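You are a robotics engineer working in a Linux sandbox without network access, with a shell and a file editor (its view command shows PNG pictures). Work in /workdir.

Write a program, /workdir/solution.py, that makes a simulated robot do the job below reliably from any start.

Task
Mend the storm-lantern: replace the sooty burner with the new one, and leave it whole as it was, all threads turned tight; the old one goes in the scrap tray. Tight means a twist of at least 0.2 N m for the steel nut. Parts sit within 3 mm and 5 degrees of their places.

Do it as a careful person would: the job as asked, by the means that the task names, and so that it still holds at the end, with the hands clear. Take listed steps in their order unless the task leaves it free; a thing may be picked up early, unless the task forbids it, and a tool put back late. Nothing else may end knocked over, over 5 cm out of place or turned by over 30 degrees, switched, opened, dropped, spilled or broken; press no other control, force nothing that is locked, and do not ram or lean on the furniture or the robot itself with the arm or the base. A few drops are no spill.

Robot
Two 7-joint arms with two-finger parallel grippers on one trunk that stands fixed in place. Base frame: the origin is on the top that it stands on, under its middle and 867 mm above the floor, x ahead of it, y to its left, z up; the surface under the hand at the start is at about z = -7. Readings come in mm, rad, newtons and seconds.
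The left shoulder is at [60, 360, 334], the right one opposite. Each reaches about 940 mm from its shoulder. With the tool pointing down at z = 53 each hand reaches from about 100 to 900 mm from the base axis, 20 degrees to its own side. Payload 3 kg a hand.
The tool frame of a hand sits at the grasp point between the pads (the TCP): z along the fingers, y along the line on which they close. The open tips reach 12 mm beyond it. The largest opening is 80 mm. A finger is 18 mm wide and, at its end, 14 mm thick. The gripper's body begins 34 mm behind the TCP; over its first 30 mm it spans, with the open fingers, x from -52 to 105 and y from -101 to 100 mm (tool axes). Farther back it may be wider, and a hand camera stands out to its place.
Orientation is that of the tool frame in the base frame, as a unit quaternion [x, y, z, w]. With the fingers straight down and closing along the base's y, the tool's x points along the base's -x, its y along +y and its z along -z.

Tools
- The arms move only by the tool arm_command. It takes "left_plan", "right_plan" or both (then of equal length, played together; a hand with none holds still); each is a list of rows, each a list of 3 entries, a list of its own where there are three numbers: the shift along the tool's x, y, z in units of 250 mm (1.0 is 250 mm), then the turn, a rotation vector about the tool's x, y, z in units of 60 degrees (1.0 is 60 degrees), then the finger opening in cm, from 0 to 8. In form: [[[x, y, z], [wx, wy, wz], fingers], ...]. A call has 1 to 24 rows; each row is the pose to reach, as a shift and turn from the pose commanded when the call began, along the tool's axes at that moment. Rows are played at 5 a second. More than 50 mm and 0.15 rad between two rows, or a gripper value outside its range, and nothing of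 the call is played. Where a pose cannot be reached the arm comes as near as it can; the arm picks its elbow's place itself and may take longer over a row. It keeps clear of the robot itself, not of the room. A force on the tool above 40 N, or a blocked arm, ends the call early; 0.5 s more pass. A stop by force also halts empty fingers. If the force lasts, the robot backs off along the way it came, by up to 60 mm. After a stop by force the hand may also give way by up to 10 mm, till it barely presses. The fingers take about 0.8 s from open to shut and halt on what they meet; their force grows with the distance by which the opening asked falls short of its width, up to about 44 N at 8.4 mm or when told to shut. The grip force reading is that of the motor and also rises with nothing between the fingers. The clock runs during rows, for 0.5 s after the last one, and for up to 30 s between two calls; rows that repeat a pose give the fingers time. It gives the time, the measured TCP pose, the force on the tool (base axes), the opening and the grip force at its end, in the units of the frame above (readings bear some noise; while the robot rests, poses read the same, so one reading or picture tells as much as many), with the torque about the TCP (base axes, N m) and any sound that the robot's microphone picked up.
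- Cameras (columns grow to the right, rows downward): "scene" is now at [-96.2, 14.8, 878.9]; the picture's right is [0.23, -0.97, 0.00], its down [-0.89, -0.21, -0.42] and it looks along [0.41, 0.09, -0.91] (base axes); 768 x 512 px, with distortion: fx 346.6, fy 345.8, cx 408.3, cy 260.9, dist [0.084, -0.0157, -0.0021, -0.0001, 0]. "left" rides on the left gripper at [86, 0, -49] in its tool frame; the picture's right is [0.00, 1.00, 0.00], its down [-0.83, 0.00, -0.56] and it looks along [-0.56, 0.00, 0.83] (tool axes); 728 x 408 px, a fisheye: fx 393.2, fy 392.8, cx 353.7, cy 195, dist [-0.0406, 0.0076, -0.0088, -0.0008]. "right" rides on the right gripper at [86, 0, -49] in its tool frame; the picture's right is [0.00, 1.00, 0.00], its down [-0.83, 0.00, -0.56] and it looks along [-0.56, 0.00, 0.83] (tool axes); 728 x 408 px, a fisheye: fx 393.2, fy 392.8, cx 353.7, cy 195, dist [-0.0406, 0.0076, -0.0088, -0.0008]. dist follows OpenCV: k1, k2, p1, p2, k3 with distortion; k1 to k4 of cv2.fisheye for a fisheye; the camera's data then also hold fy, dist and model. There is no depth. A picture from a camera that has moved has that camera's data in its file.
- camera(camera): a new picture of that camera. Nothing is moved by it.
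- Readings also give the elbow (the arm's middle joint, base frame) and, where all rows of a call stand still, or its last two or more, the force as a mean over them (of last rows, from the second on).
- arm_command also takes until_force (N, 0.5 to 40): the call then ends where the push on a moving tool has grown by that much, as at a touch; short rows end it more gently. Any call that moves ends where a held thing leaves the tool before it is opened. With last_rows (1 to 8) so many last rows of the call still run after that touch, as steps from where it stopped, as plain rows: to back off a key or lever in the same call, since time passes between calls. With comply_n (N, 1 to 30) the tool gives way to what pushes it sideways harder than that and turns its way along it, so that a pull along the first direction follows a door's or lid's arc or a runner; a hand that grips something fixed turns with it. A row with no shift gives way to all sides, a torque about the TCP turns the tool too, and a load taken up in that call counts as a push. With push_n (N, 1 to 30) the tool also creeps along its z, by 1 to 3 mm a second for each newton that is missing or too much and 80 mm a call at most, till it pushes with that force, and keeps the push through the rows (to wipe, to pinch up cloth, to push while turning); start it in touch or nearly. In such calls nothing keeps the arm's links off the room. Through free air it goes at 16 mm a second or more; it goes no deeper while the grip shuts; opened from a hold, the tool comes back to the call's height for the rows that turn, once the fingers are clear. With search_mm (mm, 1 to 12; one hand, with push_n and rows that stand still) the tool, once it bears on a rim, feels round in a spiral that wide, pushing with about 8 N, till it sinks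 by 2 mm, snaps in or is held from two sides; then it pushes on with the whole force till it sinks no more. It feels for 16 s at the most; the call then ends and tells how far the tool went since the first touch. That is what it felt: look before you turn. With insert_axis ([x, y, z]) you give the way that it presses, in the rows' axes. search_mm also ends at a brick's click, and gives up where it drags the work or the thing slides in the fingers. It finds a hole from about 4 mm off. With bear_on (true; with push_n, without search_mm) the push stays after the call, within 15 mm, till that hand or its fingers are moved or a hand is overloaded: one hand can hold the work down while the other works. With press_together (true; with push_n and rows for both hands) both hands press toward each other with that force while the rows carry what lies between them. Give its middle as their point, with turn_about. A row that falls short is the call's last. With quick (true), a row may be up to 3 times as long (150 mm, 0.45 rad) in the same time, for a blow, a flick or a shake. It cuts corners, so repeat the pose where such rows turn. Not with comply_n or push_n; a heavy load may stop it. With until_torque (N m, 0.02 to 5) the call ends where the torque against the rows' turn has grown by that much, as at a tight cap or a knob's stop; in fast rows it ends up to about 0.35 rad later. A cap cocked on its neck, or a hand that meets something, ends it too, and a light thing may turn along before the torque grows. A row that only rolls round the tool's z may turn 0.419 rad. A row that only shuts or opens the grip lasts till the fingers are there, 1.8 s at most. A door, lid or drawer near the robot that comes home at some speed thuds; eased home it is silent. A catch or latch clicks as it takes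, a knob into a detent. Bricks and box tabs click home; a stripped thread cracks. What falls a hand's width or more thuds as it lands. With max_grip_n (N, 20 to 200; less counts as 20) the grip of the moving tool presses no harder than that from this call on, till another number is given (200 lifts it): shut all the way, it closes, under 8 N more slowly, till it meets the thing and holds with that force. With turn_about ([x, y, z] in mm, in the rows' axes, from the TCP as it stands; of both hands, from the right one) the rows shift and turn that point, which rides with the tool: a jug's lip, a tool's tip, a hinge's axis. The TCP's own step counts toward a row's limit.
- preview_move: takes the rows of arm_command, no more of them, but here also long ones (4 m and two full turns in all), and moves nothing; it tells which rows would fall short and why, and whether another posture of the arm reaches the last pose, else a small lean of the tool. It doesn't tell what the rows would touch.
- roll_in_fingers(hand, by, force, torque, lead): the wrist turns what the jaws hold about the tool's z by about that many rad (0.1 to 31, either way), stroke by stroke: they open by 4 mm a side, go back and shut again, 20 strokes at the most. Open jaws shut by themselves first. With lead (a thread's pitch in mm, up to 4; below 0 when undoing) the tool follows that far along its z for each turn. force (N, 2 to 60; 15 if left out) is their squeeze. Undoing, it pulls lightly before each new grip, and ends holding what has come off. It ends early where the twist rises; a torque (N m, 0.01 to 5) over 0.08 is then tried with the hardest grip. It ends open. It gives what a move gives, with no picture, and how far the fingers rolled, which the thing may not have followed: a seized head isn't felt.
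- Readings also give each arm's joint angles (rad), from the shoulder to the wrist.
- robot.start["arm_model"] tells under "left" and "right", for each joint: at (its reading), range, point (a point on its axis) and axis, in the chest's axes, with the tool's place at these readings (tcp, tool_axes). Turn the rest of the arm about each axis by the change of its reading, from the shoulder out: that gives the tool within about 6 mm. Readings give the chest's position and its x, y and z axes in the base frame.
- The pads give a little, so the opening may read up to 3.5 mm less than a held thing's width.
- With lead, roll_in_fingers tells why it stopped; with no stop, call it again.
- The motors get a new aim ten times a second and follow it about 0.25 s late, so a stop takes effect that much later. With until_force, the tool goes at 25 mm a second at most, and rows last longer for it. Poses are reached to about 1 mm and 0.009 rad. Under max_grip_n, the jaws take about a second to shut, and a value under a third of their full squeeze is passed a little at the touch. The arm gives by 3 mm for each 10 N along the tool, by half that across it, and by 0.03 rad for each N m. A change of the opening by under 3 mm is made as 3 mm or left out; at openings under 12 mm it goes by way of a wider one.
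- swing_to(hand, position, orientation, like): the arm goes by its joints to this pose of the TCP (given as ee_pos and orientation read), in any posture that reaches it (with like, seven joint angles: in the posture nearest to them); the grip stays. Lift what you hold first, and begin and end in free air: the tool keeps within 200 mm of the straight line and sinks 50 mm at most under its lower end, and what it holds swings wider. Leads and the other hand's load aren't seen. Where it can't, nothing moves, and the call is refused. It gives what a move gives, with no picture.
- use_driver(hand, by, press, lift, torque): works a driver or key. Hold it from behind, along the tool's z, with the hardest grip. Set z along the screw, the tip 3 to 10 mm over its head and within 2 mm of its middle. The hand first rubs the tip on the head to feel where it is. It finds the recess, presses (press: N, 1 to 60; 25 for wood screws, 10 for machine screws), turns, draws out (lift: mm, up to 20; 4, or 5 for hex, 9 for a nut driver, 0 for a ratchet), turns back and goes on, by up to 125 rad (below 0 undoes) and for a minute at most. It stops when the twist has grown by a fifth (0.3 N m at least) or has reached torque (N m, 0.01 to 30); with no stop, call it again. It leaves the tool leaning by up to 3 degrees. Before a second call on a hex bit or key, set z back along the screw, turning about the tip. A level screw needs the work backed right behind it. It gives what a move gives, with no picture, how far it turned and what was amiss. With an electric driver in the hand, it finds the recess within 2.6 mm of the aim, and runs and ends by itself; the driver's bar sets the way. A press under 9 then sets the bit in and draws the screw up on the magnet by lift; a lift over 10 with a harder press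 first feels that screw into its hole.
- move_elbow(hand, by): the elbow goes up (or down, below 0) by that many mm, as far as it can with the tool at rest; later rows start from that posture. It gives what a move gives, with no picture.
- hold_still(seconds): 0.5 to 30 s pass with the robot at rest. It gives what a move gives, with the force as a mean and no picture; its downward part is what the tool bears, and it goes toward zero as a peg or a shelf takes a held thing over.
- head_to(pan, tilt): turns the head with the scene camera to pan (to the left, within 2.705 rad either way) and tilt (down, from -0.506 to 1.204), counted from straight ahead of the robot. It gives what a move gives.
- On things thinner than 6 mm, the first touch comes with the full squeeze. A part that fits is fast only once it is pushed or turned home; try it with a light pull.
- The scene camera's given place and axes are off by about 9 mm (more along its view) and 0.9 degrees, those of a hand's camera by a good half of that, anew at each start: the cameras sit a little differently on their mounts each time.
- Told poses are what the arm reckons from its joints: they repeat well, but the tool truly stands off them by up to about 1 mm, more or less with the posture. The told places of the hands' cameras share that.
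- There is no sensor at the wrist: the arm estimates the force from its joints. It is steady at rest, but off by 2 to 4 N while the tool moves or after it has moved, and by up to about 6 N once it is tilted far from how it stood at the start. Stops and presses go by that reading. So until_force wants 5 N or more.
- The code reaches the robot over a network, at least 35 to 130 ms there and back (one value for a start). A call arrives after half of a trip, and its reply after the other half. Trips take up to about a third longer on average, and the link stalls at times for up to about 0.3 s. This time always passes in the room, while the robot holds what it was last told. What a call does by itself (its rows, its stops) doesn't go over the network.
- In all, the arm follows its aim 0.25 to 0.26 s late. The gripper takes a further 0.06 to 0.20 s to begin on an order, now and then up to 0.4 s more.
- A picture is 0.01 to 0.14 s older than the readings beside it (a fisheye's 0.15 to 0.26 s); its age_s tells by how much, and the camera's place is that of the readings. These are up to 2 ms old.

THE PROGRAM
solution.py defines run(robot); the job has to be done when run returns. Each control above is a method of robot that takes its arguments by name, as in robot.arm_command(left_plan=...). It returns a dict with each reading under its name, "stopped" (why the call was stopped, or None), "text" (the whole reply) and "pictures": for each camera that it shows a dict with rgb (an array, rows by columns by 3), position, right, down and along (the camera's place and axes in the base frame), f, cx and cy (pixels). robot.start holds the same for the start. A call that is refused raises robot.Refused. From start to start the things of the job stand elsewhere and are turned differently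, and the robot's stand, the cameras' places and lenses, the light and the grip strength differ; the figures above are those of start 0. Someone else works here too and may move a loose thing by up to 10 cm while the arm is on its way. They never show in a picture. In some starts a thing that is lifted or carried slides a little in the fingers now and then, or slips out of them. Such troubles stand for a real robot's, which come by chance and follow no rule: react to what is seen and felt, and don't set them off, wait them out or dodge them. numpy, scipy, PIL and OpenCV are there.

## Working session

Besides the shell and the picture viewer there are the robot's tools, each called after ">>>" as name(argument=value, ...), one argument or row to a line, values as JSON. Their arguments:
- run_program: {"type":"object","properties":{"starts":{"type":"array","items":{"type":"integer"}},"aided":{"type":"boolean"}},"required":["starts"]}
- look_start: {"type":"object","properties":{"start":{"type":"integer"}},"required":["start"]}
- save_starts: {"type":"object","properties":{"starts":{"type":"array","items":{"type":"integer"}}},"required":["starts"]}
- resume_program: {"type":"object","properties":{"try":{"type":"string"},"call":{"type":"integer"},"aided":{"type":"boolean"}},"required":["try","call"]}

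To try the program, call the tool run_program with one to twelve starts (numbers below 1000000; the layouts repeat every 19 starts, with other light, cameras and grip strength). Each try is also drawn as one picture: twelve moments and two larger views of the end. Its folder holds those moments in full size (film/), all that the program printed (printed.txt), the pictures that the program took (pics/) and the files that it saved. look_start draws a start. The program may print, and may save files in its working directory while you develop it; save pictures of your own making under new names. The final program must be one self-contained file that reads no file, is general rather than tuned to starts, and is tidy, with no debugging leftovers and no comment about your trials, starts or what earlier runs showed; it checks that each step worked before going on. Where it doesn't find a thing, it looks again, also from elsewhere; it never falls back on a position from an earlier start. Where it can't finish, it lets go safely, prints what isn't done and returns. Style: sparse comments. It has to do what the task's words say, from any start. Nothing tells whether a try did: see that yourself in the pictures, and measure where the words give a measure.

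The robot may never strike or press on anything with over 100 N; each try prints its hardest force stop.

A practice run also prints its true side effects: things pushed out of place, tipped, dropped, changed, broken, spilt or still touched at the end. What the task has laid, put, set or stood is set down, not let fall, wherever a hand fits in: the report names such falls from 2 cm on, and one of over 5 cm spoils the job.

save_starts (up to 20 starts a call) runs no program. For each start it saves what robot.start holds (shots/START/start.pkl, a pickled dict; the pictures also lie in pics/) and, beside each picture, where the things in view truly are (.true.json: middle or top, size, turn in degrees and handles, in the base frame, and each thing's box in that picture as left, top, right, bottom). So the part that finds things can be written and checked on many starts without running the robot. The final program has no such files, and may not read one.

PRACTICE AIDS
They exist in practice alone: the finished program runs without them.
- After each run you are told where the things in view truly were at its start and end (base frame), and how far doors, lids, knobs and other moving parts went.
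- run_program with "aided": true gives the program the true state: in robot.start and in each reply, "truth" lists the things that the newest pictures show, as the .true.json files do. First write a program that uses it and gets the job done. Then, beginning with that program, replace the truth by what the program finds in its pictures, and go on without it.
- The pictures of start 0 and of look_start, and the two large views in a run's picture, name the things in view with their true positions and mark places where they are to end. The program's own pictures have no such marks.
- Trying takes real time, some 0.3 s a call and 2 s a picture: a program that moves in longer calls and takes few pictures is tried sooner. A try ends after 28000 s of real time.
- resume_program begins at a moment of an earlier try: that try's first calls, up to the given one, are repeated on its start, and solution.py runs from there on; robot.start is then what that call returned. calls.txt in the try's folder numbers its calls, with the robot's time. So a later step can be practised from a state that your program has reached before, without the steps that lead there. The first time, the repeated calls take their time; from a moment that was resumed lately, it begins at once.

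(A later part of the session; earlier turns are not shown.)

```bash
cd /workdir && cat src/b_vision.py
```

```text
# ---------------------------------------------------------------- vision

# Weights of the relative step in red, green and blue from outside to inside, and of any step.
CUES = {'red': (1, -1, 0, 0), 'brass': (0, 1, -1, .15), 'blue': (-1, 0, 1, 0), 'rim': (-3, 0, 4, 0),
        'dark': (-.33, -.33, -.33, 0), 'white': (.2, .3, .5, 0), 'hollow': (0, -1, 0, 0), 'soot': (-.5, 0, -1, 0),
        **dict.fromkeys(('steel', 'face', 'post', 'hole'), (0, 0, 0, 1))}
# Mean and spread of log red/green, log green/blue and log brightness, counted from the table's wood.
TINTS = {'red': ((.62, -.27, -.6), (.25, .2, 1)), 'brass': ((.08, .42, -.3), (.12, .22, 1)),
         'blue': ((-.46, -.53, -.5), (.2, .2, 1)), 'steel': ((-.2, -.32, 0), (.09, .12, .6)),
         'glass': ((-.14, -.18, 0), (.06, .1, .4)), 'soot': ((-.13, -.23, -1.15), (.15, .2, .5))}
CELL = 4
GRID = np.stack(np.meshgrid(np.arange(60., 600, CELL), np.arange(-720., 720, CELL), indexing='ij'), -1)
ON_ROBOT = (GRID[..., 0] < 145) & (np.abs(np.abs(GRID[..., 1]) - 360) < 105)
COARSE, FINE = (12, 9, 7, 5, 4, 3, 2, 1.5, 1.2, 1.2), (4, 3, 2, 1.5, 1.2, 1.2)


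class View:
    """A picture from a hand's camera."""

    def __init__(self, picture, tool, camera, opening):
        self.lens, self.tool, self.camera = picture, tool, camera
        self.rgb = cv2.GaussianBlur(picture['rgb'].astype(np.float32), (0, 0), 0.6)
        self.hand = [Body(FINGER, tool @ np.diag([1, s, 1, 1]) @ frame((0, opening / 2, 0))) for s in (1, -1)]

    @property
    def pose(self):
        return self.tool @ self.camera.pose

    def project(self, points):
        p, lens = carry(inv(self.pose), points), self.lens
        r = np.hypot(p[..., 0], p[..., 1]) + 1e-9
        t = np.minimum(np.arctan2(r, p[..., 2]), 1.3)
        scale = t * np.polyval([*lens['dist'][3::-1], 1], t * t) / r
        return p[..., :2] * scale[..., None] * (lens['f'], lens['fy']) + (lens['cx'], lens['cy'])

    def sees(self, uv):
        return ((uv > 3) & (uv < np.array(self.rgb.shape[1::-1]) - 4)).all(-1)

    def tones(self, hidden=()):
        """Colours in the terms of TINTS; NaN where the hand or a hidden body is."""
        log = np.log(cv2.GaussianBlur(self.rgb, (0, 0), 1) + 8)
        tones = np.dstack([log[..., 0] - log[..., 1], log[..., 1] - log[..., 2], log.mean(2)])
        woody = (np.abs(tones[..., :2] - (.24, .36)) < (.15, .22)).all(2)
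        if woody.any():
            tones -= np.median(tones[woody], axis=0)
        mask = np.zeros(tones.shape[:2], np.uint8)
        for body in [*self.hand, *hidden]:
            for solid in body.solids:
                uv = self.project(carry(body.world, solid.points))
                if self.sees(uv).any():
                    cv2.fillConvexPoly(mask, cv2.convexHull(uv.astype(np.int32)), 1)
        tones[cv2.dilate(mask, disc(7)) > 0] = np.nan
        return tones

    def flatten(self, image, z):
        """The image laid on GRID at that height; NaN outside the picture."""
        uv = self.project(np.dstack([GRID, np.full(GRID.shape[:2], z)]))
        return np.where(self.sees(uv), sample(image, uv), np.nan)


def disc(radius):
    return cv2.getStructuringElement(cv2.MORPH_ELLIPSE, (2 * radius + 1,) * 2)


def sample(image, uv):
    return cv2.remap(np.asarray(image, np.float32), uv.astype(np.float32), None, cv2.INTER_LINEAR,
                     borderMode=cv2.BORDER_REPLICATE)


def outline(view, body, scene):
    """Visible points on the body's silhouettes, with their pixels, outward normals and paints."""
    world, eye = body.world, view.pose[:3, 3]
    own_eye = carry(inv(world), eye)
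    pieces = [(np.zeros((0, 3)), np.zeros((0, 3)), np.zeros(0, str))]
    for solid in body.solids:
        ahead, rays = unit(solid.middle - own_eye), solid.points - own_eye
        if solid.paint is None or (rays @ ahead).min() < 5:
            continue
        across = unit(np.cross(ahead, (.3, .5, .8)))
        flat = np.c_[rays @ across, rays @ np.cross(ahead, across)] / (rays @ ahead)[:, None] * view.lens['f']
        rim = cv2.convexHull(flat.astype(np.float32), returnPoints=False).ravel()
        rim = np.r_[rim, rim[0]]
        arc = np.r_[0, np.cumsum(norm(np.diff(flat[rim], axis=0), axis=1))]
        count = int(np.clip(arc[-1] / 4, 10, 120))
        at = np.interp((np.arange(count) + .5) / count * arc[-1], arc, np.arange(len(arc)))
        a, b = solid.points[rim[at.astype(int)]], solid.points[rim[at.astype(int) + 1]]
        pieces.append((a + (b - a) * (at % 1)[:, None], unit(b - a), np.full(count, solid.paint)))
    own, along, paint = (np.concatenate(x) for x in zip(*pieces))
    points = carry(world, own)
    uv = view.project(points)
    shown = view.sees(uv) & ((paint != 'bore') | (np.abs(along[:, 2]) > .9))
    for other in [*scene, *view.hand] if shown.any() else ():
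        back = inv(other.world)
        theirs, their_eye = carry(back, points), carry(back, eye)
        for solid in other.solids:
            hidden, backed = solid.cut(theirs, their_eye)
            shown &= ~hidden & ~(backed & (paint == str(solid.paint)))
    tangent = unit(view.project(carry(world, own + 0.1 * along)) - uv)
    normal = tangent[:, ::-1] * (1, -1) * np.linalg.det(world)
    return points[shown], uv[shown], normal[shown], paint[shown]


def nearest_edges(view, uv, normal, paint, slack):
    """For each outline pixel: how far along its normal a fitting edge lies, and a weight from 0 to 1."""
    if not len(uv):
        return np.zeros((2, 0))
    steps = np.arange(-2.5 * slack - 4, 2.5 * slack + 4.01, 0.5)
    line = uv[:, None] + normal[:, None] * steps[:, None]
    tangent = normal[:, None, ::-1] * (-1, 1)
    profile = sum(sample(view.rgb, line + k * tangent) for k in (-1.2, 0, 1.2)) / 3
    behind = gaussian_filter1d(profile, 10, axis=1) + 12
    change = -6 * gaussian_filter1d(profile, 1.2, axis=1, order=1) / behind
    cue = np.array([CUES.get(p, (0, 0, 0, 0)) for p in paint])
    edge = (change * cue[:, None, :3]).sum(2) + cue[:, 3:] * np.sqrt((change ** 2).mean(2))
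    if 'glass' in paint:  # glass only draws the colour behind it a little toward grey
        edge += 3 * (change * unit((82, 82, 77) / behind - 1)).sum(2) * ~cue.any(1)[:, None]
        edge /= 1 + (maximum_filter1d(norm(change * behind, axis=2), 9) / 65) ** 6
    edge = np.maximum(edge, 0)
    before, here, after, steps = edge[:, :-2], edge[:, 1:-1], edge[:, 2:], steps[1:-1]
    weight = ((here >= before) & (here > after)) * here ** 2 / (here ** 2 + .15 ** 2) * np.exp(-.5 * (steps / slack) ** 2)
    offset = steps + .25 * np.clip((after - before) / np.maximum(2 * here - before - after, 1e-9), -1, 1)
    best = np.arange(len(uv)), weight.argmax(1)
    return offset[best], weight[best]


def fit(views, free, scene, slacks=FINE):
    """Move the free bodies, each within its spread (3 shifts, 3 turns), till outlines and edges agree."""
    spread = np.concatenate(list(free.values())).astype(float)
    moved = np.zeros(len(spread))
    for slack in slacks:
        stiffness, pull = np.diag(spread ** -2), -moved / spread ** 2
        for view in views:
            for body in [*scene, *view.hand]:
                movers = [(6 * k, b) for k, b in enumerate(free) if b in (body, body.base, view.camera)]
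                if not movers:
                    continue
                points, uv, normal, paint = outline(view, body, scene)
                offset, weight = nearest_edges(view, uv, normal, paint, slack)
                slope = ((view.project(points[:, None] + .1 * np.eye(3)) - uv[:, None]) * normal[:, None]).sum(2) / .1
                jacobian = np.zeros((len(points), len(spread)))
                for k, mover in movers:
                    if mover is view.camera:
                        axes, pivot = -view.tool[:3, :3], view.pose[:3, 3]
                    else:
                        axes, pivot = world_of(mover.base)[:3, :3], mover.centre
                    jacobian[:, k:k + 6] = np.c_[slope @ axes, np.radians(np.cross(points - pivot, slope) @ axes)]
                weighted = jacobian.T * weight / max(slack, 3) ** 2
                stiffness += weighted @ jacobian
                pull += weighted @ offset
        step = np.linalg.solve(stiffness, pull)
        moved += step
        for body, own_step in zip(free, step.reshape(-1, 6)):
            body.nudge(own_step)


def match(views, thing, scene, slack=1.5):
    """The share of the outline of a thing, and of what it carries, that the pictures confirm."""
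    bodies = [thing] + [body for body in scene if body.base is thing]
    weights = np.concatenate([nearest_edges(view, *outline(view, body, scene)[1:], slack)[1]
                              for view in views for body in bodies])
    return weights.sum() / (len(weights) + 5)


def track(views, thing, spread, scene):
    """Fit one thing, anew from poses close by while its outline is in doubt; give its match."""
    rng, start, best = np.random.default_rng(0), thing.pose, (-1, None)
    for k in range(14 if thing.paint == 'glass' else 6):
        thing.pose = start if k < 2 else best[1]
        thing.nudge((k > 1) * .6 * np.minimum(spread, 4) * rng.normal(size=6))
        fit(views, {thing: spread}, scene, COARSE if k == 1 else FINE)
        score = match(views, thing, scene)
        if score > best[0] + .02:
            best = score, thing.pose
        if k and best[0] > .45 and thing.paint != 'glass':
            break
    score, thing.pose = best
    return score


def top_view(views, images, z):
    layers = np.array([view.flatten(image, z) for view, image in zip(views, images)])
    return np.nansum(layers, axis=0) / (np.isfinite(layers).sum(0) + .2)


def contrast(layer, points, rim=3):
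    """At each cell: the layer's mean in the footprint of the points, less its mean on a rim round it."""
    cells = np.round(points[:, 1::-1] / CELL).astype(np.int32)
    half = int(np.abs(cells).max()) + rim
    inside = cv2.fillConvexPoly(np.zeros((2 * half + 1,) * 2), cv2.convexHull(cells + half), 1)
    outside = cv2.dilate(inside, disc(rim)) - inside
    return cv2.filter2D(layer, -1, inside / inside.sum() - outside / outside.sum(), borderType=cv2.BORDER_CONSTANT)


def likeness(tones, paint):
    if paint == 'glass':
        return np.clip(tones @ (-5, -5, -1.5), -1, 1.5) * (np.abs(tones) < (.3, .4, .8)).all(2)
    mean, spread = TINTS[paint]
    return np.exp(-.5 * (((tones - mean) / spread) ** 2).sum(2))


def sightings(views, thing, scene, bench):
    """Places where the thing's colour stands out, best first, each as the poses it may have there."""
    images = [likeness(view.tones(), thing.paint) for view in views]
    poses = [thing.resting(tilt, yaw) for tilt in thing.tilts
             for yaw in (range(0, 180, 15) if not thing.round else range(0, 360, 30) if tilt % 180 else (0,))]
    shape = np.concatenate([carry(frame() if body is thing else body.pose, solid.points) for body in scene
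                            for solid in body.solids if thing in (body, body.base) and solid.paint == thing.paint])
    scores, layers = np.zeros((len(poses), *GRID.shape[:2])), {}
    for score, pose in zip(scores, poses):
        points = carry(pose, shape)
        storeys = [points[chosen] for chosen in (points[:, 2] < 100, points[:, 2] >= 100) if chosen.any()]
        for storey in storeys:
            z = round(storey[:, 2].mean(), -1)
            if z not in layers:
                layers[z] = top_view(views, images, z)
            score += contrast(layers[z], storey) / len(storeys)
    scores[:, ON_ROBOT] = 0
    least = max(0.1, 0.4 * scores.max())
    for _ in range(5):
        i, j = np.unravel_index(scores.argmax(), scores.shape)[1:]
        here = scores[:, i, j]
        if here.max() < least:
            return
        place = frame((*GRID[i, j], bench.level(GRID[i, j])))
        yield [place @ pose for pose, score in zip(poses, here) if score > (.5 if thing.round else .9) * here.max()]
        scores[:, norm(GRID - GRID[i, j], axis=2) < 1.5 * thing.radius + 15] = 0


def find(views, thing, others, bench, dismissed=()):
    """Set the thing where the pictures show it best, and tell how well they do."""
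    scene, last = [thing, *others], thing.pose
    taken = [other.centre for other in others if other.base is None and other.top > 22 or other.name == thing.name]

    def rate(pose):
        thing.pose = pose
        return match(views, thing, scene, 4)

    def refine(pose):
        thing.pose = pose
        fit(views, {thing: thing.spread(15, 4)}, scene, COARSE)
        score = match(views, thing, scene)
        if score > .2:
            score = track(views, thing, thing.spread(4, 1), scene)
        vacant = all(norm((thing.centre - place)[:2]) > 20 for place in [*taken, *dismissed])
        far = last is not None and apart(last, thing.pose)[0] > 160
        return vacant * score * (.8 if far else 1), thing.pose

    seeds = [] if last is None else [last]
    for poses in sightings(views, thing, scene, bench):
        seeds += sorted(poses, key=rate)[-3:] + poses[:thing.round]
    score, thing.pose = max([(0, last), *map(refine, seeds)], key=lambda rated: rated[0])
    return score


class Bench:
    """The table: where the work board lies, what is bare wood, and where other things may stand."""

    def __init__(self):
        self.board, self.top, self.table, self.clutter = frame(), 0., 0., np.zeros((0, 3))
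        self.room = np.zeros(GRID.shape[:2])

    def chart(self, views, scene, lantern):
        hues, odd, reds = [], [], []
        for view in views:
            tones = view.tones(scene)
            hue = tones @ (1, -.3, .09)  # this mix cancels the wood's grain
            strange = (np.abs(hue) > .06) | (np.abs(tones[..., 1]) > .2) | (tones[..., 2] < -.9)
            strange = cv2.morphologyEx(strange.astype(np.uint8), cv2.MORPH_OPEN, disc(1))
            strange = cv2.morphologyEx(strange, cv2.MORPH_CLOSE, disc(8))
            hues.append(np.where(strange, np.nan, -np.clip(hue, -.035, .025)))
            odd.append(np.where(np.isnan(hue), np.nan, strange))
            reds.append(np.clip(tones @ (1, -.4, 0), -.06, .06))

        self.top = lantern.world[2, 3]
        self.table = self.top + BOARD[0, 2]
        layer, turns = top_view(views, hues, self.top), [frame(turn=UP * yaw) for yaw in range(-40, 41, 2)]
        scores = np.array([contrast(layer, carry(turn, BOARD), 8) for turn in turns])
        for score, turn in zip(scores, turns):
            for thing in (thing for thing in scene if not isinstance(thing, Part)):
                score[(np.abs((thing.centre[:2] - GRID) @ turn[:2, :2]) > BOARD[-1, :2] - 30).any(2)] *= .6
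        k, i, j = np.unravel_index(scores.argmax(), scores.shape)
        self.board = frame((*GRID[i, j], self.top)) @ turns[k]

        layers = []
        for z in self.table + np.arange(210, -1, -30):
            votes = np.array([view.flatten(image, z) for view, image in zip(views, odd)])
            bare = (votes < .5).any(0)
            taken = ((votes > .5).sum(0) > 1) & ~bare & ~ON_ROBOT
            cells = GRID[::3, ::3][cv2.morphologyEx(taken.astype(np.uint8), cv2.MORPH_OPEN, disc(2))[::3, ::3] > 0]
            layers.append(np.c_[cells, np.full(len(cells), z)])
        self.clutter = np.concatenate(layers)
        other_wood = cv2.medianBlur(top_view(views, reds, self.table).astype(np.float32), 5) > .031
        bare &= (np.abs(self.overhang(GRID)) > CELL) & ~ON_ROBOT & ~other_wood
        self.room = CELL * cv2.distanceTransform(bare.astype(np.uint8), cv2.DIST_L2, 5)

    def overhang(self, xy):
        return (np.abs((xy - self.board[:2, 3]) @ self.board[:2, :2]) - BOARD[-1, :2]).max(-1)

    def level(self, xy):
        return np.where(self.overhang(xy) < 0, self.top, self.table)

    def room_at(self, points):
        """The least distance from the points to anything but bare, level wood."""
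        return sample(self.room, (points[None, :, 1::-1] - GRID[0, 0, ::-1]) / CELL).min()
```

```bash
cd /workdir && cat src/c_arm.py
```

```text
# ---------------------------------------------------------------- arms

# The hand as blocks in the tool's frame: middle, half size, corner radius. The first is a finger.
HAND = np.array([(0, 7.25, -12, 9.5, 7.25, 22.5, 0), (0, 0, -44, 23, 101, 10, 8), (0, 0, -82, 32, 103, 28, 15),
                 (-38, 0, -64, 14, 17, 19, 0), (86, 0, -54, 20, 16, 24, 0), (50, 0, -70, 30, 9, 15, 0),
                 (0, 0, -123, 45, 45, 13, 45), (0, 0, -215, 90, 90, 80, 90)])
CORNERS = np.concatenate([block[:3] + block[3:6] * list(product((-1, 1), repeat=3)) for block in HAND])
# The wrist and forearm as rows of balls: distance up the forearm, sideways spread, radius.
LINKS = (0, 85, 66), (90, 70, 62), (180, 40, 65)
# The robot's two pedestals and its mast.
TRUNK = np.concatenate([lathe(None, *((r, z) for z in range(0, 450, 25))).points[::4] + (x, y, 0)
                        for x, y, r in ((60, 360, 68), (60, -360, 68), (0, 0, 40))])


def hand_gaps(pose, opening, points, blocks=HAND):
    """The distance from each block of the hand to the nearest of the points."""
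    local = carry(inv(pose), points)
    local = np.r_[local[(np.abs(local[:, :2]) < 170).all(1) & (local[:, 2] < 150)], [(0, 0, 500)]]
    local = np.repeat(local[None], len(blocks), 0)
    local[0, :, 1] = np.abs(local[0, :, 1]) - opening / 2 - .665 * np.clip(-5 - local[0, :, 2], 0, 20)
    out = np.abs(local - blocks[:, None, :3]) - blocks[:, None, 3:6]
    side = norm(np.maximum(out[..., :2] + blocks[:, None, 6:], 0), axis=2) - blocks[:, 6:]
    return np.hypot(np.maximum(side, 0), np.maximum(out[..., 2], 0)).min(1)


class Arm:
    def __init__(self, robot, side):
        self.robot, self.side, self.sign = robot, side, 1 if side == 'left' else -1
        self.shoulder = np.array([60., 360 * self.sign, 334])
        self.rest, self.parked = hand_pose((380, 770 * self.sign, 450), 40 * self.sign), False
        self.read(robot.start)
        self.aim, self.gap, self.load = self.world, 80, None
        self.target, self.refused = self.rest, []
        picture = robot.start['pictures'][side]
        told = frame(picture['position'], rotvec(np.array([picture[k] for k in ('right', 'down', 'along')]).T))
        self.camera = Body([], inv(self.world) @ told, self)

    def read(self, reply):
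        turn = Rotation.from_quat(reply[self.side + '_orientation']).as_rotvec(degrees=True)
        self.world = frame(reply[self.side + '_ee_pos'], turn)
        self.opening, self.joints = reply[self.side + '_grip_width'], reply[self.side + '_joint angles']
        self.twist = reply[self.side + '_ft_torque'][2]

    def blocks(self):
        if self.load is None:
            return HAND
        points = carry(self.load.pose, self.load.cloud)
        return np.r_[HAND, [(*(points.max(0) + points.min(0)) / 2, *np.ptp(points, axis=0) / 2, 0)]]

    def posture(self, pose):
        """With the elbow up: the wrist's centre from the shoulder, the forearm's way, the way on to the hand."""
        axis = pose[:3, 2]
        wrist = pose[:3, 3] - 207 * axis - self.shoulder
        offset = outward = unit(wrist * (1, 1, 0))
        for _ in range(3):
            centre = wrist - 88 * offset
            span = norm(centre)
            dip = np.arccos(min((span ** 2 + 47624) / (785.6 * span), 1)) + .21 - np.arcsin(centre[2] / span)
            forearm = unit(centre * (1, 1, 0)) * np.cos(dip) - UP * np.sin(dip)
            offset = unit(forearm + outward - axis * (axis @ (forearm + outward)))
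        return centre, forearm, offset

    def strain(self, pose):
        """How awkward the pose is; infinite where it is out of reach."""
        centre, forearm, offset = self.posture(pose)
        span, roll = norm(centre), wrap(bearing(-offset @ pose[:3, :2]) + 45 * self.sign)
        across = unit(np.array([-centre[1], centre[0], 0]))
        kinked = pose[:3, 2] @ np.cross(across, forearm) < .4 * abs(pose[:3, 2] @ across) - .15
        cramped = norm(pose[:2, 3] - self.shoulder[:2] * (1, -1)) < max(215 - pose[2, 3] / 6, 180)
        folded = np.hypot(norm(centre[:2]), max(centre[2], 0)) < 205
        if kinked or cramped or folded or span > 712 or abs(roll) > 148:
            return np.inf
        return ((span - 450) / 240) ** 4 + (roll / 150) ** 4 + 6 * norm(pose[:2, 2])

    def link_gap(self, pose, points):
        centre, forearm, offset = self.posture(pose)
        sides = np.outer((-1, 0, 1), np.cross(pose[:3, 2], offset))
        return min(cdist(self.shoulder + centre - up * forearm + spread * sides, points).min(initial=1e3) - radius
                   for up, spread, radius in LINKS)

    def polar(self, pose):
        lean, out = swing(-UP, pose[:3, 2]), pose[:3, 3] - self.shoulder
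        yaw, middle = bearing(-(frame(turn=-lean) @ pose)[:3, 0]), bearing(out) - 45 * self.sign
        return np.array([norm(out[:2]), bearing(out), pose[2, 3], *lean[:2], middle + wrap(yaw - middle)])

    def path(self, start, *goals, step=45, turn=8):
        """Poses that lead round the arm's own base and keep the wrist within its range."""
        poses = []
        for a, b in zip((start,) + goals, goals):
            first, last, farthest = self.polar(a), self.polar(b), max(a[0, 3], b[0, 3], 400)
            count, excess = 1, 1
            while excess >= 1:
                count = int(np.ceil(count * excess))
                leg = [a]
                for radius, azimuth, z, *lean, yaw in np.linspace(first, last, count + 1)[1:]:
                    x, y, _ = carry(frame(self.shoulder, UP * azimuth), (radius, 0, 0))
                    leg.append(frame((min(x, farthest), y, z), (*lean, 0)) @ hand_pose((0, 0, 0), yaw))
                excess = (np.array([apart(p, q) for p, q in zip(leg, leg[1:])]) / (step, turn)).max() - 1e-6
            poses += leg[1:]
        return poses

    def plan(self, poses):
        moves = [inv(self.aim) @ pose for pose in poses]
        return {self.side + '_plan': [[(m[:3, 3] / 250).tolist(), (rotvec(m) / 60).tolist(), self.gap / 10] for m in moves]}

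    def can_reach(self, *goals):
        try:
            reply = self.robot.preview_move(**self.plan(self.path(self.aim, *goals, step=180, turn=45)))
        except self.robot.Refused:
            return False
        return 'fall short' not in reply['text']

    def refuse(self, trouble):
        self.refused.append(self.target)
        raise Setback(trouble)

    def play(self, poses, **options):
        """Run through the poses; tell whether an expected touch ended it."""
        for k in range(0, len(poses), 24):
            rows = poses[k:k + 24]
            reply = self.robot.arm_command(**self.plan(rows), **options)
            self.read(reply)
            trouble = reply['stopped'] or ('a pose was out of reach' if 'out of reach' in reply['text'] else '')
            touched = 'as much as was asked' in trouble
            if touched:
                way = unit(rows[-1][:3, 3] - self.aim[:3, 3])
                self.aim = frame(way * (way @ (self.world - rows[-1])[:3, 3])) @ rows[-1]
            else:
                self.aim = self.world if trouble else rows[-1]
            if self.load and self.opening < self.load.width - 5:
                raise Setback(f'the {self.load.name} left the fingers')
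            if touched:
                return True
            if trouble:
                self.refuse(trouble)
        return False

    def move(self, *goals, step=45, turn=8, **options):
        return self.play(self.path(self.aim, *goals, step=step, turn=turn) + [goals[-1]], **options)

    def repose(self, pose, like):
        """Go to a pose close by, in the posture nearest to these joint angles."""
        with suppress(self.robot.Refused):
            reply = self.robot.swing_to(hand=self.side, position=pose[:3, 3].tolist(), like=[float(q) for q in like],
                                        orientation=Rotation.from_matrix(pose[:3, :3]).as_quat().tolist())
            self.read(reply)
            self.aim = self.world if reply['stopped'] else pose

    def straighten(self):
        """Bring the elbow back over the line from the shoulder to the wrist."""
        if abs(self.joints[2]) > .35:
            like = np.array(self.joints)
            like[0], like[2] = -self.sign * np.radians(bearing(self.posture(self.aim)[0])), 0
            if self.strain(raised(self.aim, 30)) < np.inf:
                self.move(raised(self.aim, 30))
            self.repose(self.aim, like)
        if abs(self.joints[2]) > .9:
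            self.refuse('the arm would have to twist')

    def tuck(self):
        """Turn the shoulder out of the other arm's way."""
        self.repose(self.rest, (.6, -.5, -1.25, 1.9, -.45, 1.45, .2))
        self.parked = True

    def creep(self, goal, step=5):
        """A slow move on which nothing should be met."""
        start = self.aim
        if self.move(goal, step=step, until_force=12):
            self.move(start, step=10)
            self.refuse('the hand met something')

    def settle(self, goal):
        """Come down to a pose in steps, taking out the error that the joints' friction leaves."""
        for height in (6, 3, 0):
            self.move(raised(goal, height))
            error = (self.world - self.aim)[:3, 3]
            self.aim = frame(error) @ self.aim
            if norm(error[:2]) < .3:
                break

    def revolve(self, angle, rise=0., turn=23.8):
        """Turn about the vertical through the grasp point."""
        count = int(abs(angle) / (turn if self.aim[2, 2] < -.9999 else min(turn, 8))) + 1
        poses = [raised(turned(self.aim, angle * k / count), rise * k / count) for k in range(1, count + 1)]
        self.play(poses + poses[-1:])

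    def fingers(self, gap, **options):
        self.gap = gap
        self.play([self.aim] * 2, **options)

    def grip(self, part, squeeze=None):
        self.fingers(part.width - 14, max_grip_n=squeeze or part.squeeze)
        if abs(self.opening - part.width) > 3.5:
            self.fingers(part.gap)
            raise Setback(f'the fingers did not close on the {part.name}')

    def hold(self, part):
        part.attach(self)
        if part.round:
            part.pose = part.pose @ frame(turn=UP * (bearing(part.pose[1]) - 90))
        part.pose[1, 3] = 0
        self.load = part

    def let_go(self, home):
        part, self.load = self.load, None
        part.attach(home)
        self.fingers(part.gap)

    def recover(self):
        """After a setback: give up a load that is gone, and let go of what isn't a load."""
        if self.load and self.opening < self.load.width - 5:
            self.load.lost = True
            self.let_go(None)
        if self.load is None and self.gap < self.opening - 3:
            self.fingers(min(self.opening + 10, 80))
            self.move(backed(self.aim, 36), step=15)

    def snap(self):
        return View(self.robot.camera(camera=self.side)['pictures'][self.side], self.world, self.camera, self.opening)
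```

```bash
cd /workdir && head -c 29000 src/d_job.py
```

```text
# ---------------------------------------------------------------- handling

SURE = 0.36  # the share of its outline that a thing has to show
STEEP = -.55  # the fingers point down by at least this much
TRIES = 14


class Handler:
    """Finds things, takes parts and puts them down."""

    def __init__(self, robot, things):
        self.arms, self.things, self.bench = [Arm(robot, 'left'), Arm(robot, 'right')], things, Bench()
        self.active, self.misfit = self.arms[0], 0

    @property
    def scene(self):
        return [thing for thing in self.things if not thing.lost and not getattr(thing.base, 'lost', False)]

    def others(self, thing):
        return [other for other in self.things if other.base is thing or other in self.scene and other is not thing]

    def obstacles(self, but=None):
        standing = [thing for thing in self.scene if thing is not but and thing.base not in self.arms]
        return np.concatenate([TRUNK] + [carry(thing.world, thing.cloud) for thing in standing])

    def effort(self, arm, pose):
        if pose[2, 2] > STEEP or any(max(apart(pose, other)) < 25 for other in arm.refused):
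            return np.inf
        return arm.strain(pose) + (arm is not self.active)

    def crowding(self, arm, pose, gap, points):
        corners = carry(pose, CORNERS)
        gaps = np.r_[hand_gaps(pose, gap, points), (corners[:, 2] - self.bench.level(corners[:, :2])).min()]
        if gaps.min() < 1.2:
            return np.inf
        return ((4 / gaps).sum() + 20 * np.exp(-arm.link_gap(pose, points[len(TRUNK):]) / 9)
                + 5 * np.exp(-hand_gaps(pose, gap, self.bench.clutter).min() / 15))

    def choose(self, options, gap, points):
        """Of options (extra cost, arm, hand pose), the one of least cost in all, with that cost."""
        best = np.inf, None, None
        rated = [(extra + self.effort(arm, pose), arm, pose) for extra, arm, pose in options if extra < np.inf]
        for cost, arm, pose in sorted(rated, key=lambda option: option[0]):
            if cost >= best[0]:
                break
            cost += self.crowding(arm, pose, gap, points)
            if cost < best[0]:
                best = cost, arm, pose
        return best

    def travel(self, arm, goal, target=None):
        """With the other arm parked, go to the goal; a target is where the hand is to go from there."""
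        self.active, arm.parked, arm.target = arm, False, goal if target is None else target
        for other in self.arms:
            if other is not arm:
                self.park(other)
        if self.cross(arm, goal):
            arm.straighten()
            if not arm.can_reach(goal, arm.target):
                arm.refuse('the arm cannot get there')
        if max(apart(arm.aim, goal)) > 2:
            arm.move(goal, step=30)

    def park(self, arm):
        if not arm.parked:
            self.cross(arm, arm.rest)
            arm.tuck()

    def cross(self, arm, goal):
        """Go up and over to above the goal, no higher than things demand; tell whether that was far."""
        things, blocks = self.obstacles(), arm.blocks()
        points = np.r_[things, self.bench.clutter]
        blind = len(self.scene) < len(self.things)
        way = max(apart(raised(arm.aim, (goal - arm.aim)[2, 3]), goal))
        if way < 4:
            return False
        z = max(min(arm.aim[2, 3], goal[2, 3]), blind * (240 + (arm.load.height if arm.load else 0)))
        while True:
            up, over = (raised(pose, max(z - pose[2, 3], 0)) for pose in (arm.aim, goal))
            if z > 380 or all(hand_gaps(pose, arm.gap, points, blocks).min() > 14
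                              and arm.link_gap(pose, things[len(TRUNK):]) > 25 for pose in arm.path(up, over, step=20)):
                break
            z += 20
        for pose in (up, over):
            if max(apart(arm.aim, pose)) > 2:
                arm.move(pose, step=30 if arm.load else 45)
        return way > 20

    def survey(self, shift=0):
        views = []
        for arm in sorted(self.arms, key=lambda arm: arm is not self.active):
            for y in () if arm.load else (160, 480) if arm is self.active else (480, 160):
                self.travel(arm, hand_pose((344 + 50 * abs(shift), y * arm.sign + 70 * shift, 390), 25 * shift, 30))
                views.append(arm.snap())
        return views

    def inspect(self, thing):
        """Take a close look at where the thing is thought to be; tell whether it was seen."""
        target = thing.centre * (1, 1, 0) + UP * carry(thing.world, thing.cloud)[:, 2].max()
        options = [(distance / 30, arm, backed(hand_pose(target, yaw, pitch), distance)) for arm in self.arms
                   for yaw in range(0, 360, 20) for pitch in (0, 25, 50) for distance in (130, 240) if not arm.load]
        _, arm, pose = self.choose(options, 80, self.obstacles(thing))
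        if arm is None:
            return False
        arm.gap = 80
        self.travel(arm, pose)
        return find([arm.snap()], thing, self.others(thing), self.bench) > SURE

    def locate(self, thing, views=None):
        """Look for a thing where it was last, then all over the table."""
        dismissed = []
        for shift in (0, 1, -1):
            for _ in range(3):
                if thing.pose is not None:
                    place = thing.centre
                    thing.lost = not self.inspect(thing)
                    if not thing.lost:
                        return
                    dismissed.append(place)
                views = views or self.survey(shift)
                if not find(views, thing, self.others(thing), self.bench, dismissed):
                    thing.pose = None
            views, dismissed = None, []
        raise Failure(f'the {thing.name} was not found')

    def watch(self, arm, thing):
        """Bring a thing, what it stands on and what the hand holds up to date with a new picture."""
        views, scene, root = [arm.snap()], self.scene, thing.base if isinstance(thing.base, Thing) else thing
        if arm.load:
            track(views, arm.load, (4, .1, 4, .3, 6, .3), scene)
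        if thing is arm.load:
            return views
        before = root.pose
        if track(views, root, root.spread(3, .1 if root.top > 150 else 2), scene) < SURE:
            root.lost, root.pose = True, before
            if find(views, root, self.others(root), self.bench) < SURE:
                root.pose = before
            raise Setback(f'the {root.name} is not where it was')
        if max(apart(before, root.pose)) > 8:
            raise Setback(f'the {root.name} has moved')
        if thing is not root and track(views, thing, thing.spread(1, 2), scene) < SURE / 2:
            thing.attach(None)
            thing.lost = True
            raise Setback(f'the {thing.name} is not in its place')
        return views

    def grasps(self, part, pose):
        """For each arm and way of holding the part at that pose: the least cost and the hand's pose."""
        points, found = np.r_[self.obstacles(part), carry(pose, part.cloud)], {}
        floor = carry(pose, part.cloud)[:, 2].min()
        if not part.round:
            ways = [(0,), (180,)]
        elif abs(pose[2, 2]) > .95:
            ways = [range(0, 360, 6)]
        else:
            ways = [bearing(pose[2]) + np.array([0, 180])]
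        for (way, spins), bend in product(enumerate(ways), range(-180, 180, 10)):
            hands = [pose @ hand_pose(UP * (part.waist if bend else part.height), spin, bend) for spin in spins]
            hands = [raised(hand, max(floor + 2 - carry(hand, CORNERS[:8])[:, 2].min(), 0)) for hand in hands]
            for arm in self.arms:
                cost, _, hand = self.choose([(0, arm, hand) for hand in hands], part.gap, points)
                if hand is not None:
                    found[arm, bend, way] = cost, hand
        return found

    def rests(self, part, grasp):
        """The tilts at which a part can be set down from that grasp, the most upright first."""
        grasp = frame(turn=UP * (90 - bearing(grasp[:, 1]))) @ grasp
        hands = {s * tilt: part.resting(s * tilt, 0) @ grasp for tilt in part.tilts for s in (1, -1)}
        return [tilt for tilt, hand in hands.items() if hand[2, 2] < STEEP and carry(hand, CORNERS)[:, 2].min() > 1.2]

    def take(self, part, goal=None):
        """Pick the part up so that it can be put at the goal, or else set down more handily."""
        onward, options = {} if goal is None else self.grasps(part, goal), []
        detour = 20 + min((cost for cost, _ in onward.values()), default=0)
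        for key, (cost, hand) in self.grasps(part, part.world).items():
            if key in onward:
                options.append((cost + onward[key][0], key[0], hand))
            for tilt in self.rests(part, inv(part.world) @ hand)[:1]:
                options.append((cost + detour + abs(tilt), key[0], hand))
        if not options:
            self.stuck(f'no hand can get at the {part.name}')
        _, arm, hand = min(options, key=lambda option: option[0])
        self.close_in(arm, part, hand)
        arm.grip(part)
        self.lift(arm, part)

    def stuck(self, trouble):
        """With no way left, those that were given up get another chance."""
        for arm in self.arms:
            arm.refused.clear()
        raise Setback(trouble)

    def close_in(self, arm, part, hand):
        """Bring the open fingers round the part, looking from above what it stands on and from close by."""
        grasp, arm.gap = inv(part.world) @ hand, part.gap
        above = part.base.top - carry(part.pose, UP * part.height)[2] if part.base else 0
        for rise in (above + 5, 0) if above > 10 else (0,):
            self.travel(arm, raised(backed(part.world @ grasp, 36), rise), part.world @ grasp)
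            self.watch(arm, part)
        arm.settle(backed(part.world @ grasp, 22))
        arm.creep(part.world @ grasp)

    def lift(self, arm, part):
        arm.hold(part)
        arm.move(raised(arm.aim, part.depth + 4), step=4)

    def spare_places(self, part, tilt):
        """Poses for the part on free wood, with their costs."""
        spots = GRID[::6, ::6].reshape(-1, 2)
        spots = np.c_[spots, self.bench.level(spots)]
        space = np.min([norm((spots - other.centre)[:, :2], axis=1) - other.radius - part.radius
                        for other in self.others(part)], axis=0)
        room = self.bench.room[::6, ::6].ravel()
        costs = (norm((spots - part.centre)[:, :2], axis=1) / 120 + (np.abs(spots[:, :2]) - 410).clip(0) @ (.07, .03)
                 + (25 + .7 * part.top - space).clip(0) / 15 + (part.radius + 30 - room).clip(0) / 20)
        free = (spots[:, 0] > 200 + np.abs(spots[:, 1]) / 4) & (space > 10) & (room > part.width / 2 + 10)
        rests = [part.resting(tilt, yaw) for yaw in range(0, 360, 30)]
        for k, rest in product(np.flatnonzero(free)[costs[free].argsort()[:180]], rests):
            pose = frame(spots[k]) @ rest
            tight = max(12 - self.bench.room_at(carry(pose, part.cloud)), 0)
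            yield costs[k] + tight / 2 + apart(pose, part.world)[1] / 400, pose

    def set_aside(self, part, goal=None):
        """Put the held part where it can be taken again: by the same hand, or by one that gets it to the goal."""
        arm, points, best = part.base, self.obstacles(), (np.inf, None)
        takers = [(0, arm)] if goal is None else [(cost, key[0]) for key, (cost, _) in self.grasps(part, goal).items()]
        least = min((cost for cost, _ in takers), default=0)
        takers = {taker: cost - least for cost, taker in sorted(takers, key=lambda pair: -pair[0])}
        for tilt in self.rests(part, inv(part.pose)):
            for cost, pose in self.spare_places(part, tilt):
                if cost < best[0]:
                    cost += self.choose([(0, arm, pose @ inv(part.pose))], part.gap, points)[0]
                if cost < best[0]:
                    again = [(takers[taker], taker, pose @ hand_pose(UP * part.height, spin))
                             for taker in takers for spin in range(0, 360, 90 if part.round and not tilt else 180)]
                    cost += min(self.choose(again, part.gap, points)[0], 16) / 2
                if cost < best[0]:
                    best = cost, pose
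            if best[1] is not None:
                return self.set_down(part, best[1] @ inv(part.pose), None)
        self.stuck(f'there is no room for the {part.name}')

    def set_down(self, part, hand, home):
        """Lower the part till it bears on the table or the tray."""
        arm, place = part.base, inv(world_of(home)) @ hand @ part.pose
        self.travel(arm, raised(hand, 70), hand)
        self.watch(arm, home or part)
        hand = world_of(home) @ place @ inv(part.pose)
        arm.move(raised(hand, 24), step=20)
        if not arm.move(raised(hand, -16), step=2.5, until_force=7):
            arm.refuse(f'nothing took the weight of the {part.name}')
        # A touch that comes early by the same height twice in a row is the table's after all.
        before, self.misfit = self.misfit, arm.world[2, 3] - hand[2, 3]
        if self.misfit > 3 and abs(self.misfit - before) > 2:
            arm.move(raised(arm.aim, 20), step=10)
            arm.refuse(f'something lies under the {part.name}')
        self.release(arm, None)

    def release(self, arm, home):
        part = arm.load
        arm.let_go(home)
        arm.move(backed(arm.aim, 36), step=15)
        self.watch(arm, part)


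# ---------------------------------------------------------------- the job

TIGHT = 0.22  # N m


class Repair(Handler):
    def __init__(self, robot):
        self.lantern, self.tray = Thing('lantern', TANK, 160), Thing('scrap tray', TRAY)
        self.nuts = [Nut(x) for x in POSTS]
        self.hood = Part('hood', HOOD, (0, 0, 151.5), 26, 16.5, 16.5, 65, 80)
        self.chimney = Part('chimney', CHIMNEY, (0, 0, 49), 9, 101, 95, 55, 80, squeeze=20, tilts=(0, 90))
        self.sooty, self.new = (
            Part(name, burner(paint, wick), (0, 0, 39), 10, 32, 20, 33, 48, tilts=(0, 51, 90, 121))
            for name, paint, wick in (('sooty burner', 'soot', None), ('new burner', 'brass', 'white')))
        fitted = [*self.nuts, self.hood, self.chimney, self.sooty]
        for part in fitted:
            part.pose, part.base, part.lost = raised(part.seat, -THREAD * (part in self.nuts)), self.lantern, False
        super().__init__(robot, [self.lantern, self.tray, self.new, *fitted])

    def steps(self):
        yield 'find the lantern, the tray and the new burner', self.get_bearings
        for nut in self.nuts:
            yield 'undo a nut', partial(self.unscrew, nut)
            yield 'set that nut aside', partial(self.remove, nut)
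        for part in (self.hood, self.chimney):
            yield f'take the {part.name} off', partial(self.remove, part)
        yield 'put the sooty burner in the scrap tray', self.scrap
        for part in (self.new, self.chimney, self.hood):
            yield f'fit the {part.name}', partial(self.install, part)
        for nut in self.nuts:
            yield 'put a nut on and run it down', partial(self.run_down, nut)
        for nut in self.nuts[::-1]:
            yield 'tighten a nut', partial(self.tighten, nut)

    def attempt(self, step):
        """Repeat a step till it tells that it is done."""
        for arm in self.arms:
            arm.refused.clear()
        for _ in range(TRIES):
            try:
                for arm in self.arms:
                    arm.recover()
                for thing in self.things:
                    if thing.lost and thing.pose is not None:
                        self.locate(thing)
                if step():
                    return
            except (Setback, self.active.robot.Refused) as trouble:
                print(f'Trying again: {trouble}')
        raise Failure('it went wrong too often')

    def get_bearings(self):
        views = self.survey()
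        self.locate(self.lantern, views)
        for arm in sorted(self.arms, key=lambda arm: arm is not self.active):
            self.calibrate(arm)
        for thing in (self.new, self.tray):
            thing.lost = find(views, thing, self.others(thing), self.bench) == 0
        self.bench.chart(views, self.scene, self.lantern)
        for thing in (self.new, self.tray):
            self.locate(thing, views)
        return True

    def calibrate(self, arm):
        """Find how the camera sits on the hand, from looks at the lantern from all round."""
        views, target = [], self.lantern.centre
        away, middle = unit((target - arm.shoulder) * (1, 1, 0)), bearing(target - arm.shoulder) - 45 * arm.sign
        for turn, pitch in ((0, 25), (-60, 0), (-120, 0), (60, 0), (120, 0)):
            options = [(abs(slant - pitch) / 5 + abs(out) / 60 + rise / 50, arm,
                        backed(hand_pose(target + out * away, middle + turn, slant), 90 + rise))
                       for slant in (0, 25) for out in (0, 50, -50, 100) for rise in (0, 50)]
            _, _, pose = self.choose(options, 80, self.obstacles())
            if pose is not None:
                with suppress(Setback):
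                    self.travel(arm, pose)
                    views.append(arm.snap())
        mount = arm.camera.pose
        free = {self.lantern: (9, 9, 9, .01, .01, 9), arm.camera: (4, 4, 4, .6, .6, .6)}
        fit(views, free, self.scene, (18, 14) + COARSE)
        if len(views) < 3 or min(match([view], self.lantern, self.scene) for view in views) < SURE:
            arm.camera.pose, self.lantern.lost = mount, True
            raise Setback('the looks at the lantern do not agree')

    def remove(self, part):
        if part.base is self.lantern:
            self.take(part)
        if part.base is not None:
            self.set_aside(part)
        return True

    def scrap(self):
        part, floor = self.sooty, raised(self.tray.world, 4)
        if part.base is None and (np.abs(carry(inv(floor), part.centre)[:2]) < (48, 38)).all():
            return True
        if part.base not in self.arms:
            self.take(part, floor)
        options = [(0, part.base, turned(floor, spin) @ inv(part.pose)) for spin in range(0, 360, 10)]
        _, _, hand = self.choose(options, part.gap, self.obstacles())
        if hand is None:
            self.set_aside(part, floor)
        else:
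            self.set_down(part, hand, self.tray)

    def install(self, part):
        if part.base is self.lantern:
            return True
        if part.base is None:
            self.take(part, self.lantern.world @ part.seat)
        arm, seat = part.base, self.lantern.world @ part.seat
        options = [(0, arm, turned(seat, spin) @ inv(part.pose)) for spin in range(0, 360, 4 if part.round else 360)]
        _, _, hand = self.choose(options, part.gap, self.obstacles())
        if hand is None:
            self.set_aside(part, seat)
        else:
            self.insert(part, inv(self.lantern.world) @ hand @ part.pose)

    def insert(self, part, place):
        """Lower the held part into its place, feeling round a little where it lands too high."""
        def hand(x=0, y=0):
            return self.lantern.world @ place @ frame((x, y, 0)) @ inv(part.pose)

        arm = part.base
        for height in (max(part.depth + 45, self.lantern.top + 15 - place[2, 3]), part.depth + 10):
            self.travel(arm, raised(hand(), height), hand())
            self.watch(arm, self.lantern)
        for offset in ((0, 0), (1.1, 0), (-1.1, 0), (0, 1.1), (0, -1.1), (2.2, 0), (-2.2, 0)):
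            home = hand(*offset)
            arm.settle(raised(home, part.depth + 2))
            arm.move(raised(home, -1), step=2, until_force=7)
            if arm.world[2, 3] - home[2, 3] < 2.5:
                return self.release(arm, self.lantern)
            arm.move(raised(home, part.depth + 10), step=5)
            self.watch(arm, self.lantern)
        self.set_aside(part)
        raise Setback(f'the {part.name} did not go into its place')

    def stroke(self, nut):
        """The longest turn that one grip can give the nut: its angle, the arm, and its clockwise end."""
        points, options = self.obstacles(nut), []
        for pitch, arm in product((0, 20, -15, 30), self.arms):
            if pitch and any(option[0] > 170 for option in options):
                break
            middle = bearing(nut.centre - arm.shoulder) - 45 * arm.sign
            poses = [hand_pose(nut.centre, middle + 4 * k, pitch) for k in range(-37, 38)]
            free = [self.effort(arm, pose) + self.effort(arm, backed(pose, 36)) < np.inf
                    and hand_gaps(pose, nut.width, points).min() > 1 for pose in poses]
            for _, span in groupby(range(len(poses)), free.__getitem__):
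                ends = [k for k in span if free[k] and hand_gaps(poses[k], nut.gap, points).min() > 1.2]
                if ends:
                    options.append((4 * (ends[-1] - ends[0]), arm, poses[ends[0]]))
        if not any(option[0] > 30 for option in options):
            self.stuck('no hand can turn the nut')
        return max(options, key=lambda option: option[0] * (1.4 if option[1] is self.active else 1))

    def grip_nut(self, nut, sense, squeeze):
        """Grip the nut afresh for a turn in that sense; give the arm and the angle that it has room for."""
        angle, arm, hand = self.stroke(nut)
        hand = turned(hand, angle * (sense < 0))
        if apart(arm.aim, backed(hand, 36))[0] < 4:
            arm.revolve(arm.polar(hand)[5] - arm.polar(arm.aim)[5])
        self.close_in(arm, nut, hand)
        if abs(nut.sunk - nut.turns) > 1.5:
            nut.turns = nut.sunk
            raise Setback('the nut has not followed its thread')
        arm.grip(nut, squeeze)
        return arm, angle

    def leave_nut(self, arm, nut):
        arm.fingers(nut.gap)
        arm.move(backed(arm.aim, 36), step=20)

    def unscrew(self, nut):
        while nut.base is self.lantern:
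            arm, angle = self.grip_nut(nut, 1, 200 if nut.turns > THREAD - .1 else 30)
            arm.revolve(angle, angle / 360)
            nut.wind(-angle / 360)
            if nut.turns > -.2:
                self.leave_nut(arm, nut)
            else:
                self.lift(arm, nut)
        return True

    def run_down(self, nut):
        if nut.base is not self.lantern:
            nut.turns = 0
            return self.install(nut)
        while nut.turns < THREAD - .15:
            arm, angle = self.grip_nut(nut, -1, 20)
            angle = min(angle, 360 * (THREAD - .1 - nut.turns))
            if nut.turns < 1.5:
                arm.move(raised(arm.aim, -.6))
            arm.revolve(-angle, -angle / 360)
            nut.wind(angle / 360)
            self.leave_nut(arm, nut)
        return True

    def tighten(self, nut):
        """Turn in short steps, pressing the lantern onto the table, till the twist has been felt for a while."""
        arm, angle = self.grip_nut(nut, -1, 200)
        arm.move(raised(arm.aim, -4))
        idle, stood, felt = arm.twist, self.lantern.pose, 0
        for _ in range(angle // 8):
            arm.revolve(-8, turn=4)
            felt += arm.twist - idle > TIGHT
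            track([arm.snap()], self.lantern, self.lantern.spread(3, .1), self.scene)
            dragged = apart(stood, self.lantern.pose)[1] > 4
            if dragged or felt > 6:
                break
        arm.move(raised(arm.aim, 4))
        self.leave_nut(arm, nut)
        self.watch(arm, nut)
        return (dragged or felt > 3) and nut.sunk > THREAD - 1.5

    def finish(self):
        """Put down whatever is still held and take the hands away."""
        for arm in self.arms:
            with suppress(Failure):
                self.attempt(lambda: arm.load is None or self.set_aside(arm.load))
        for arm in self.arms:
            with suppress(Setback):
                self.park(arm)


def run(robot):
    job = Repair(robot)
    steps = list(job.steps())
    try:
        while steps:
            job.attempt(steps[0][1])
            steps.pop(0)
    except Failure as trouble:
        print(f'Stopped: {trouble}. Not done: ' + '; '.join(name for name, _ in steps))
    job.finish()
```

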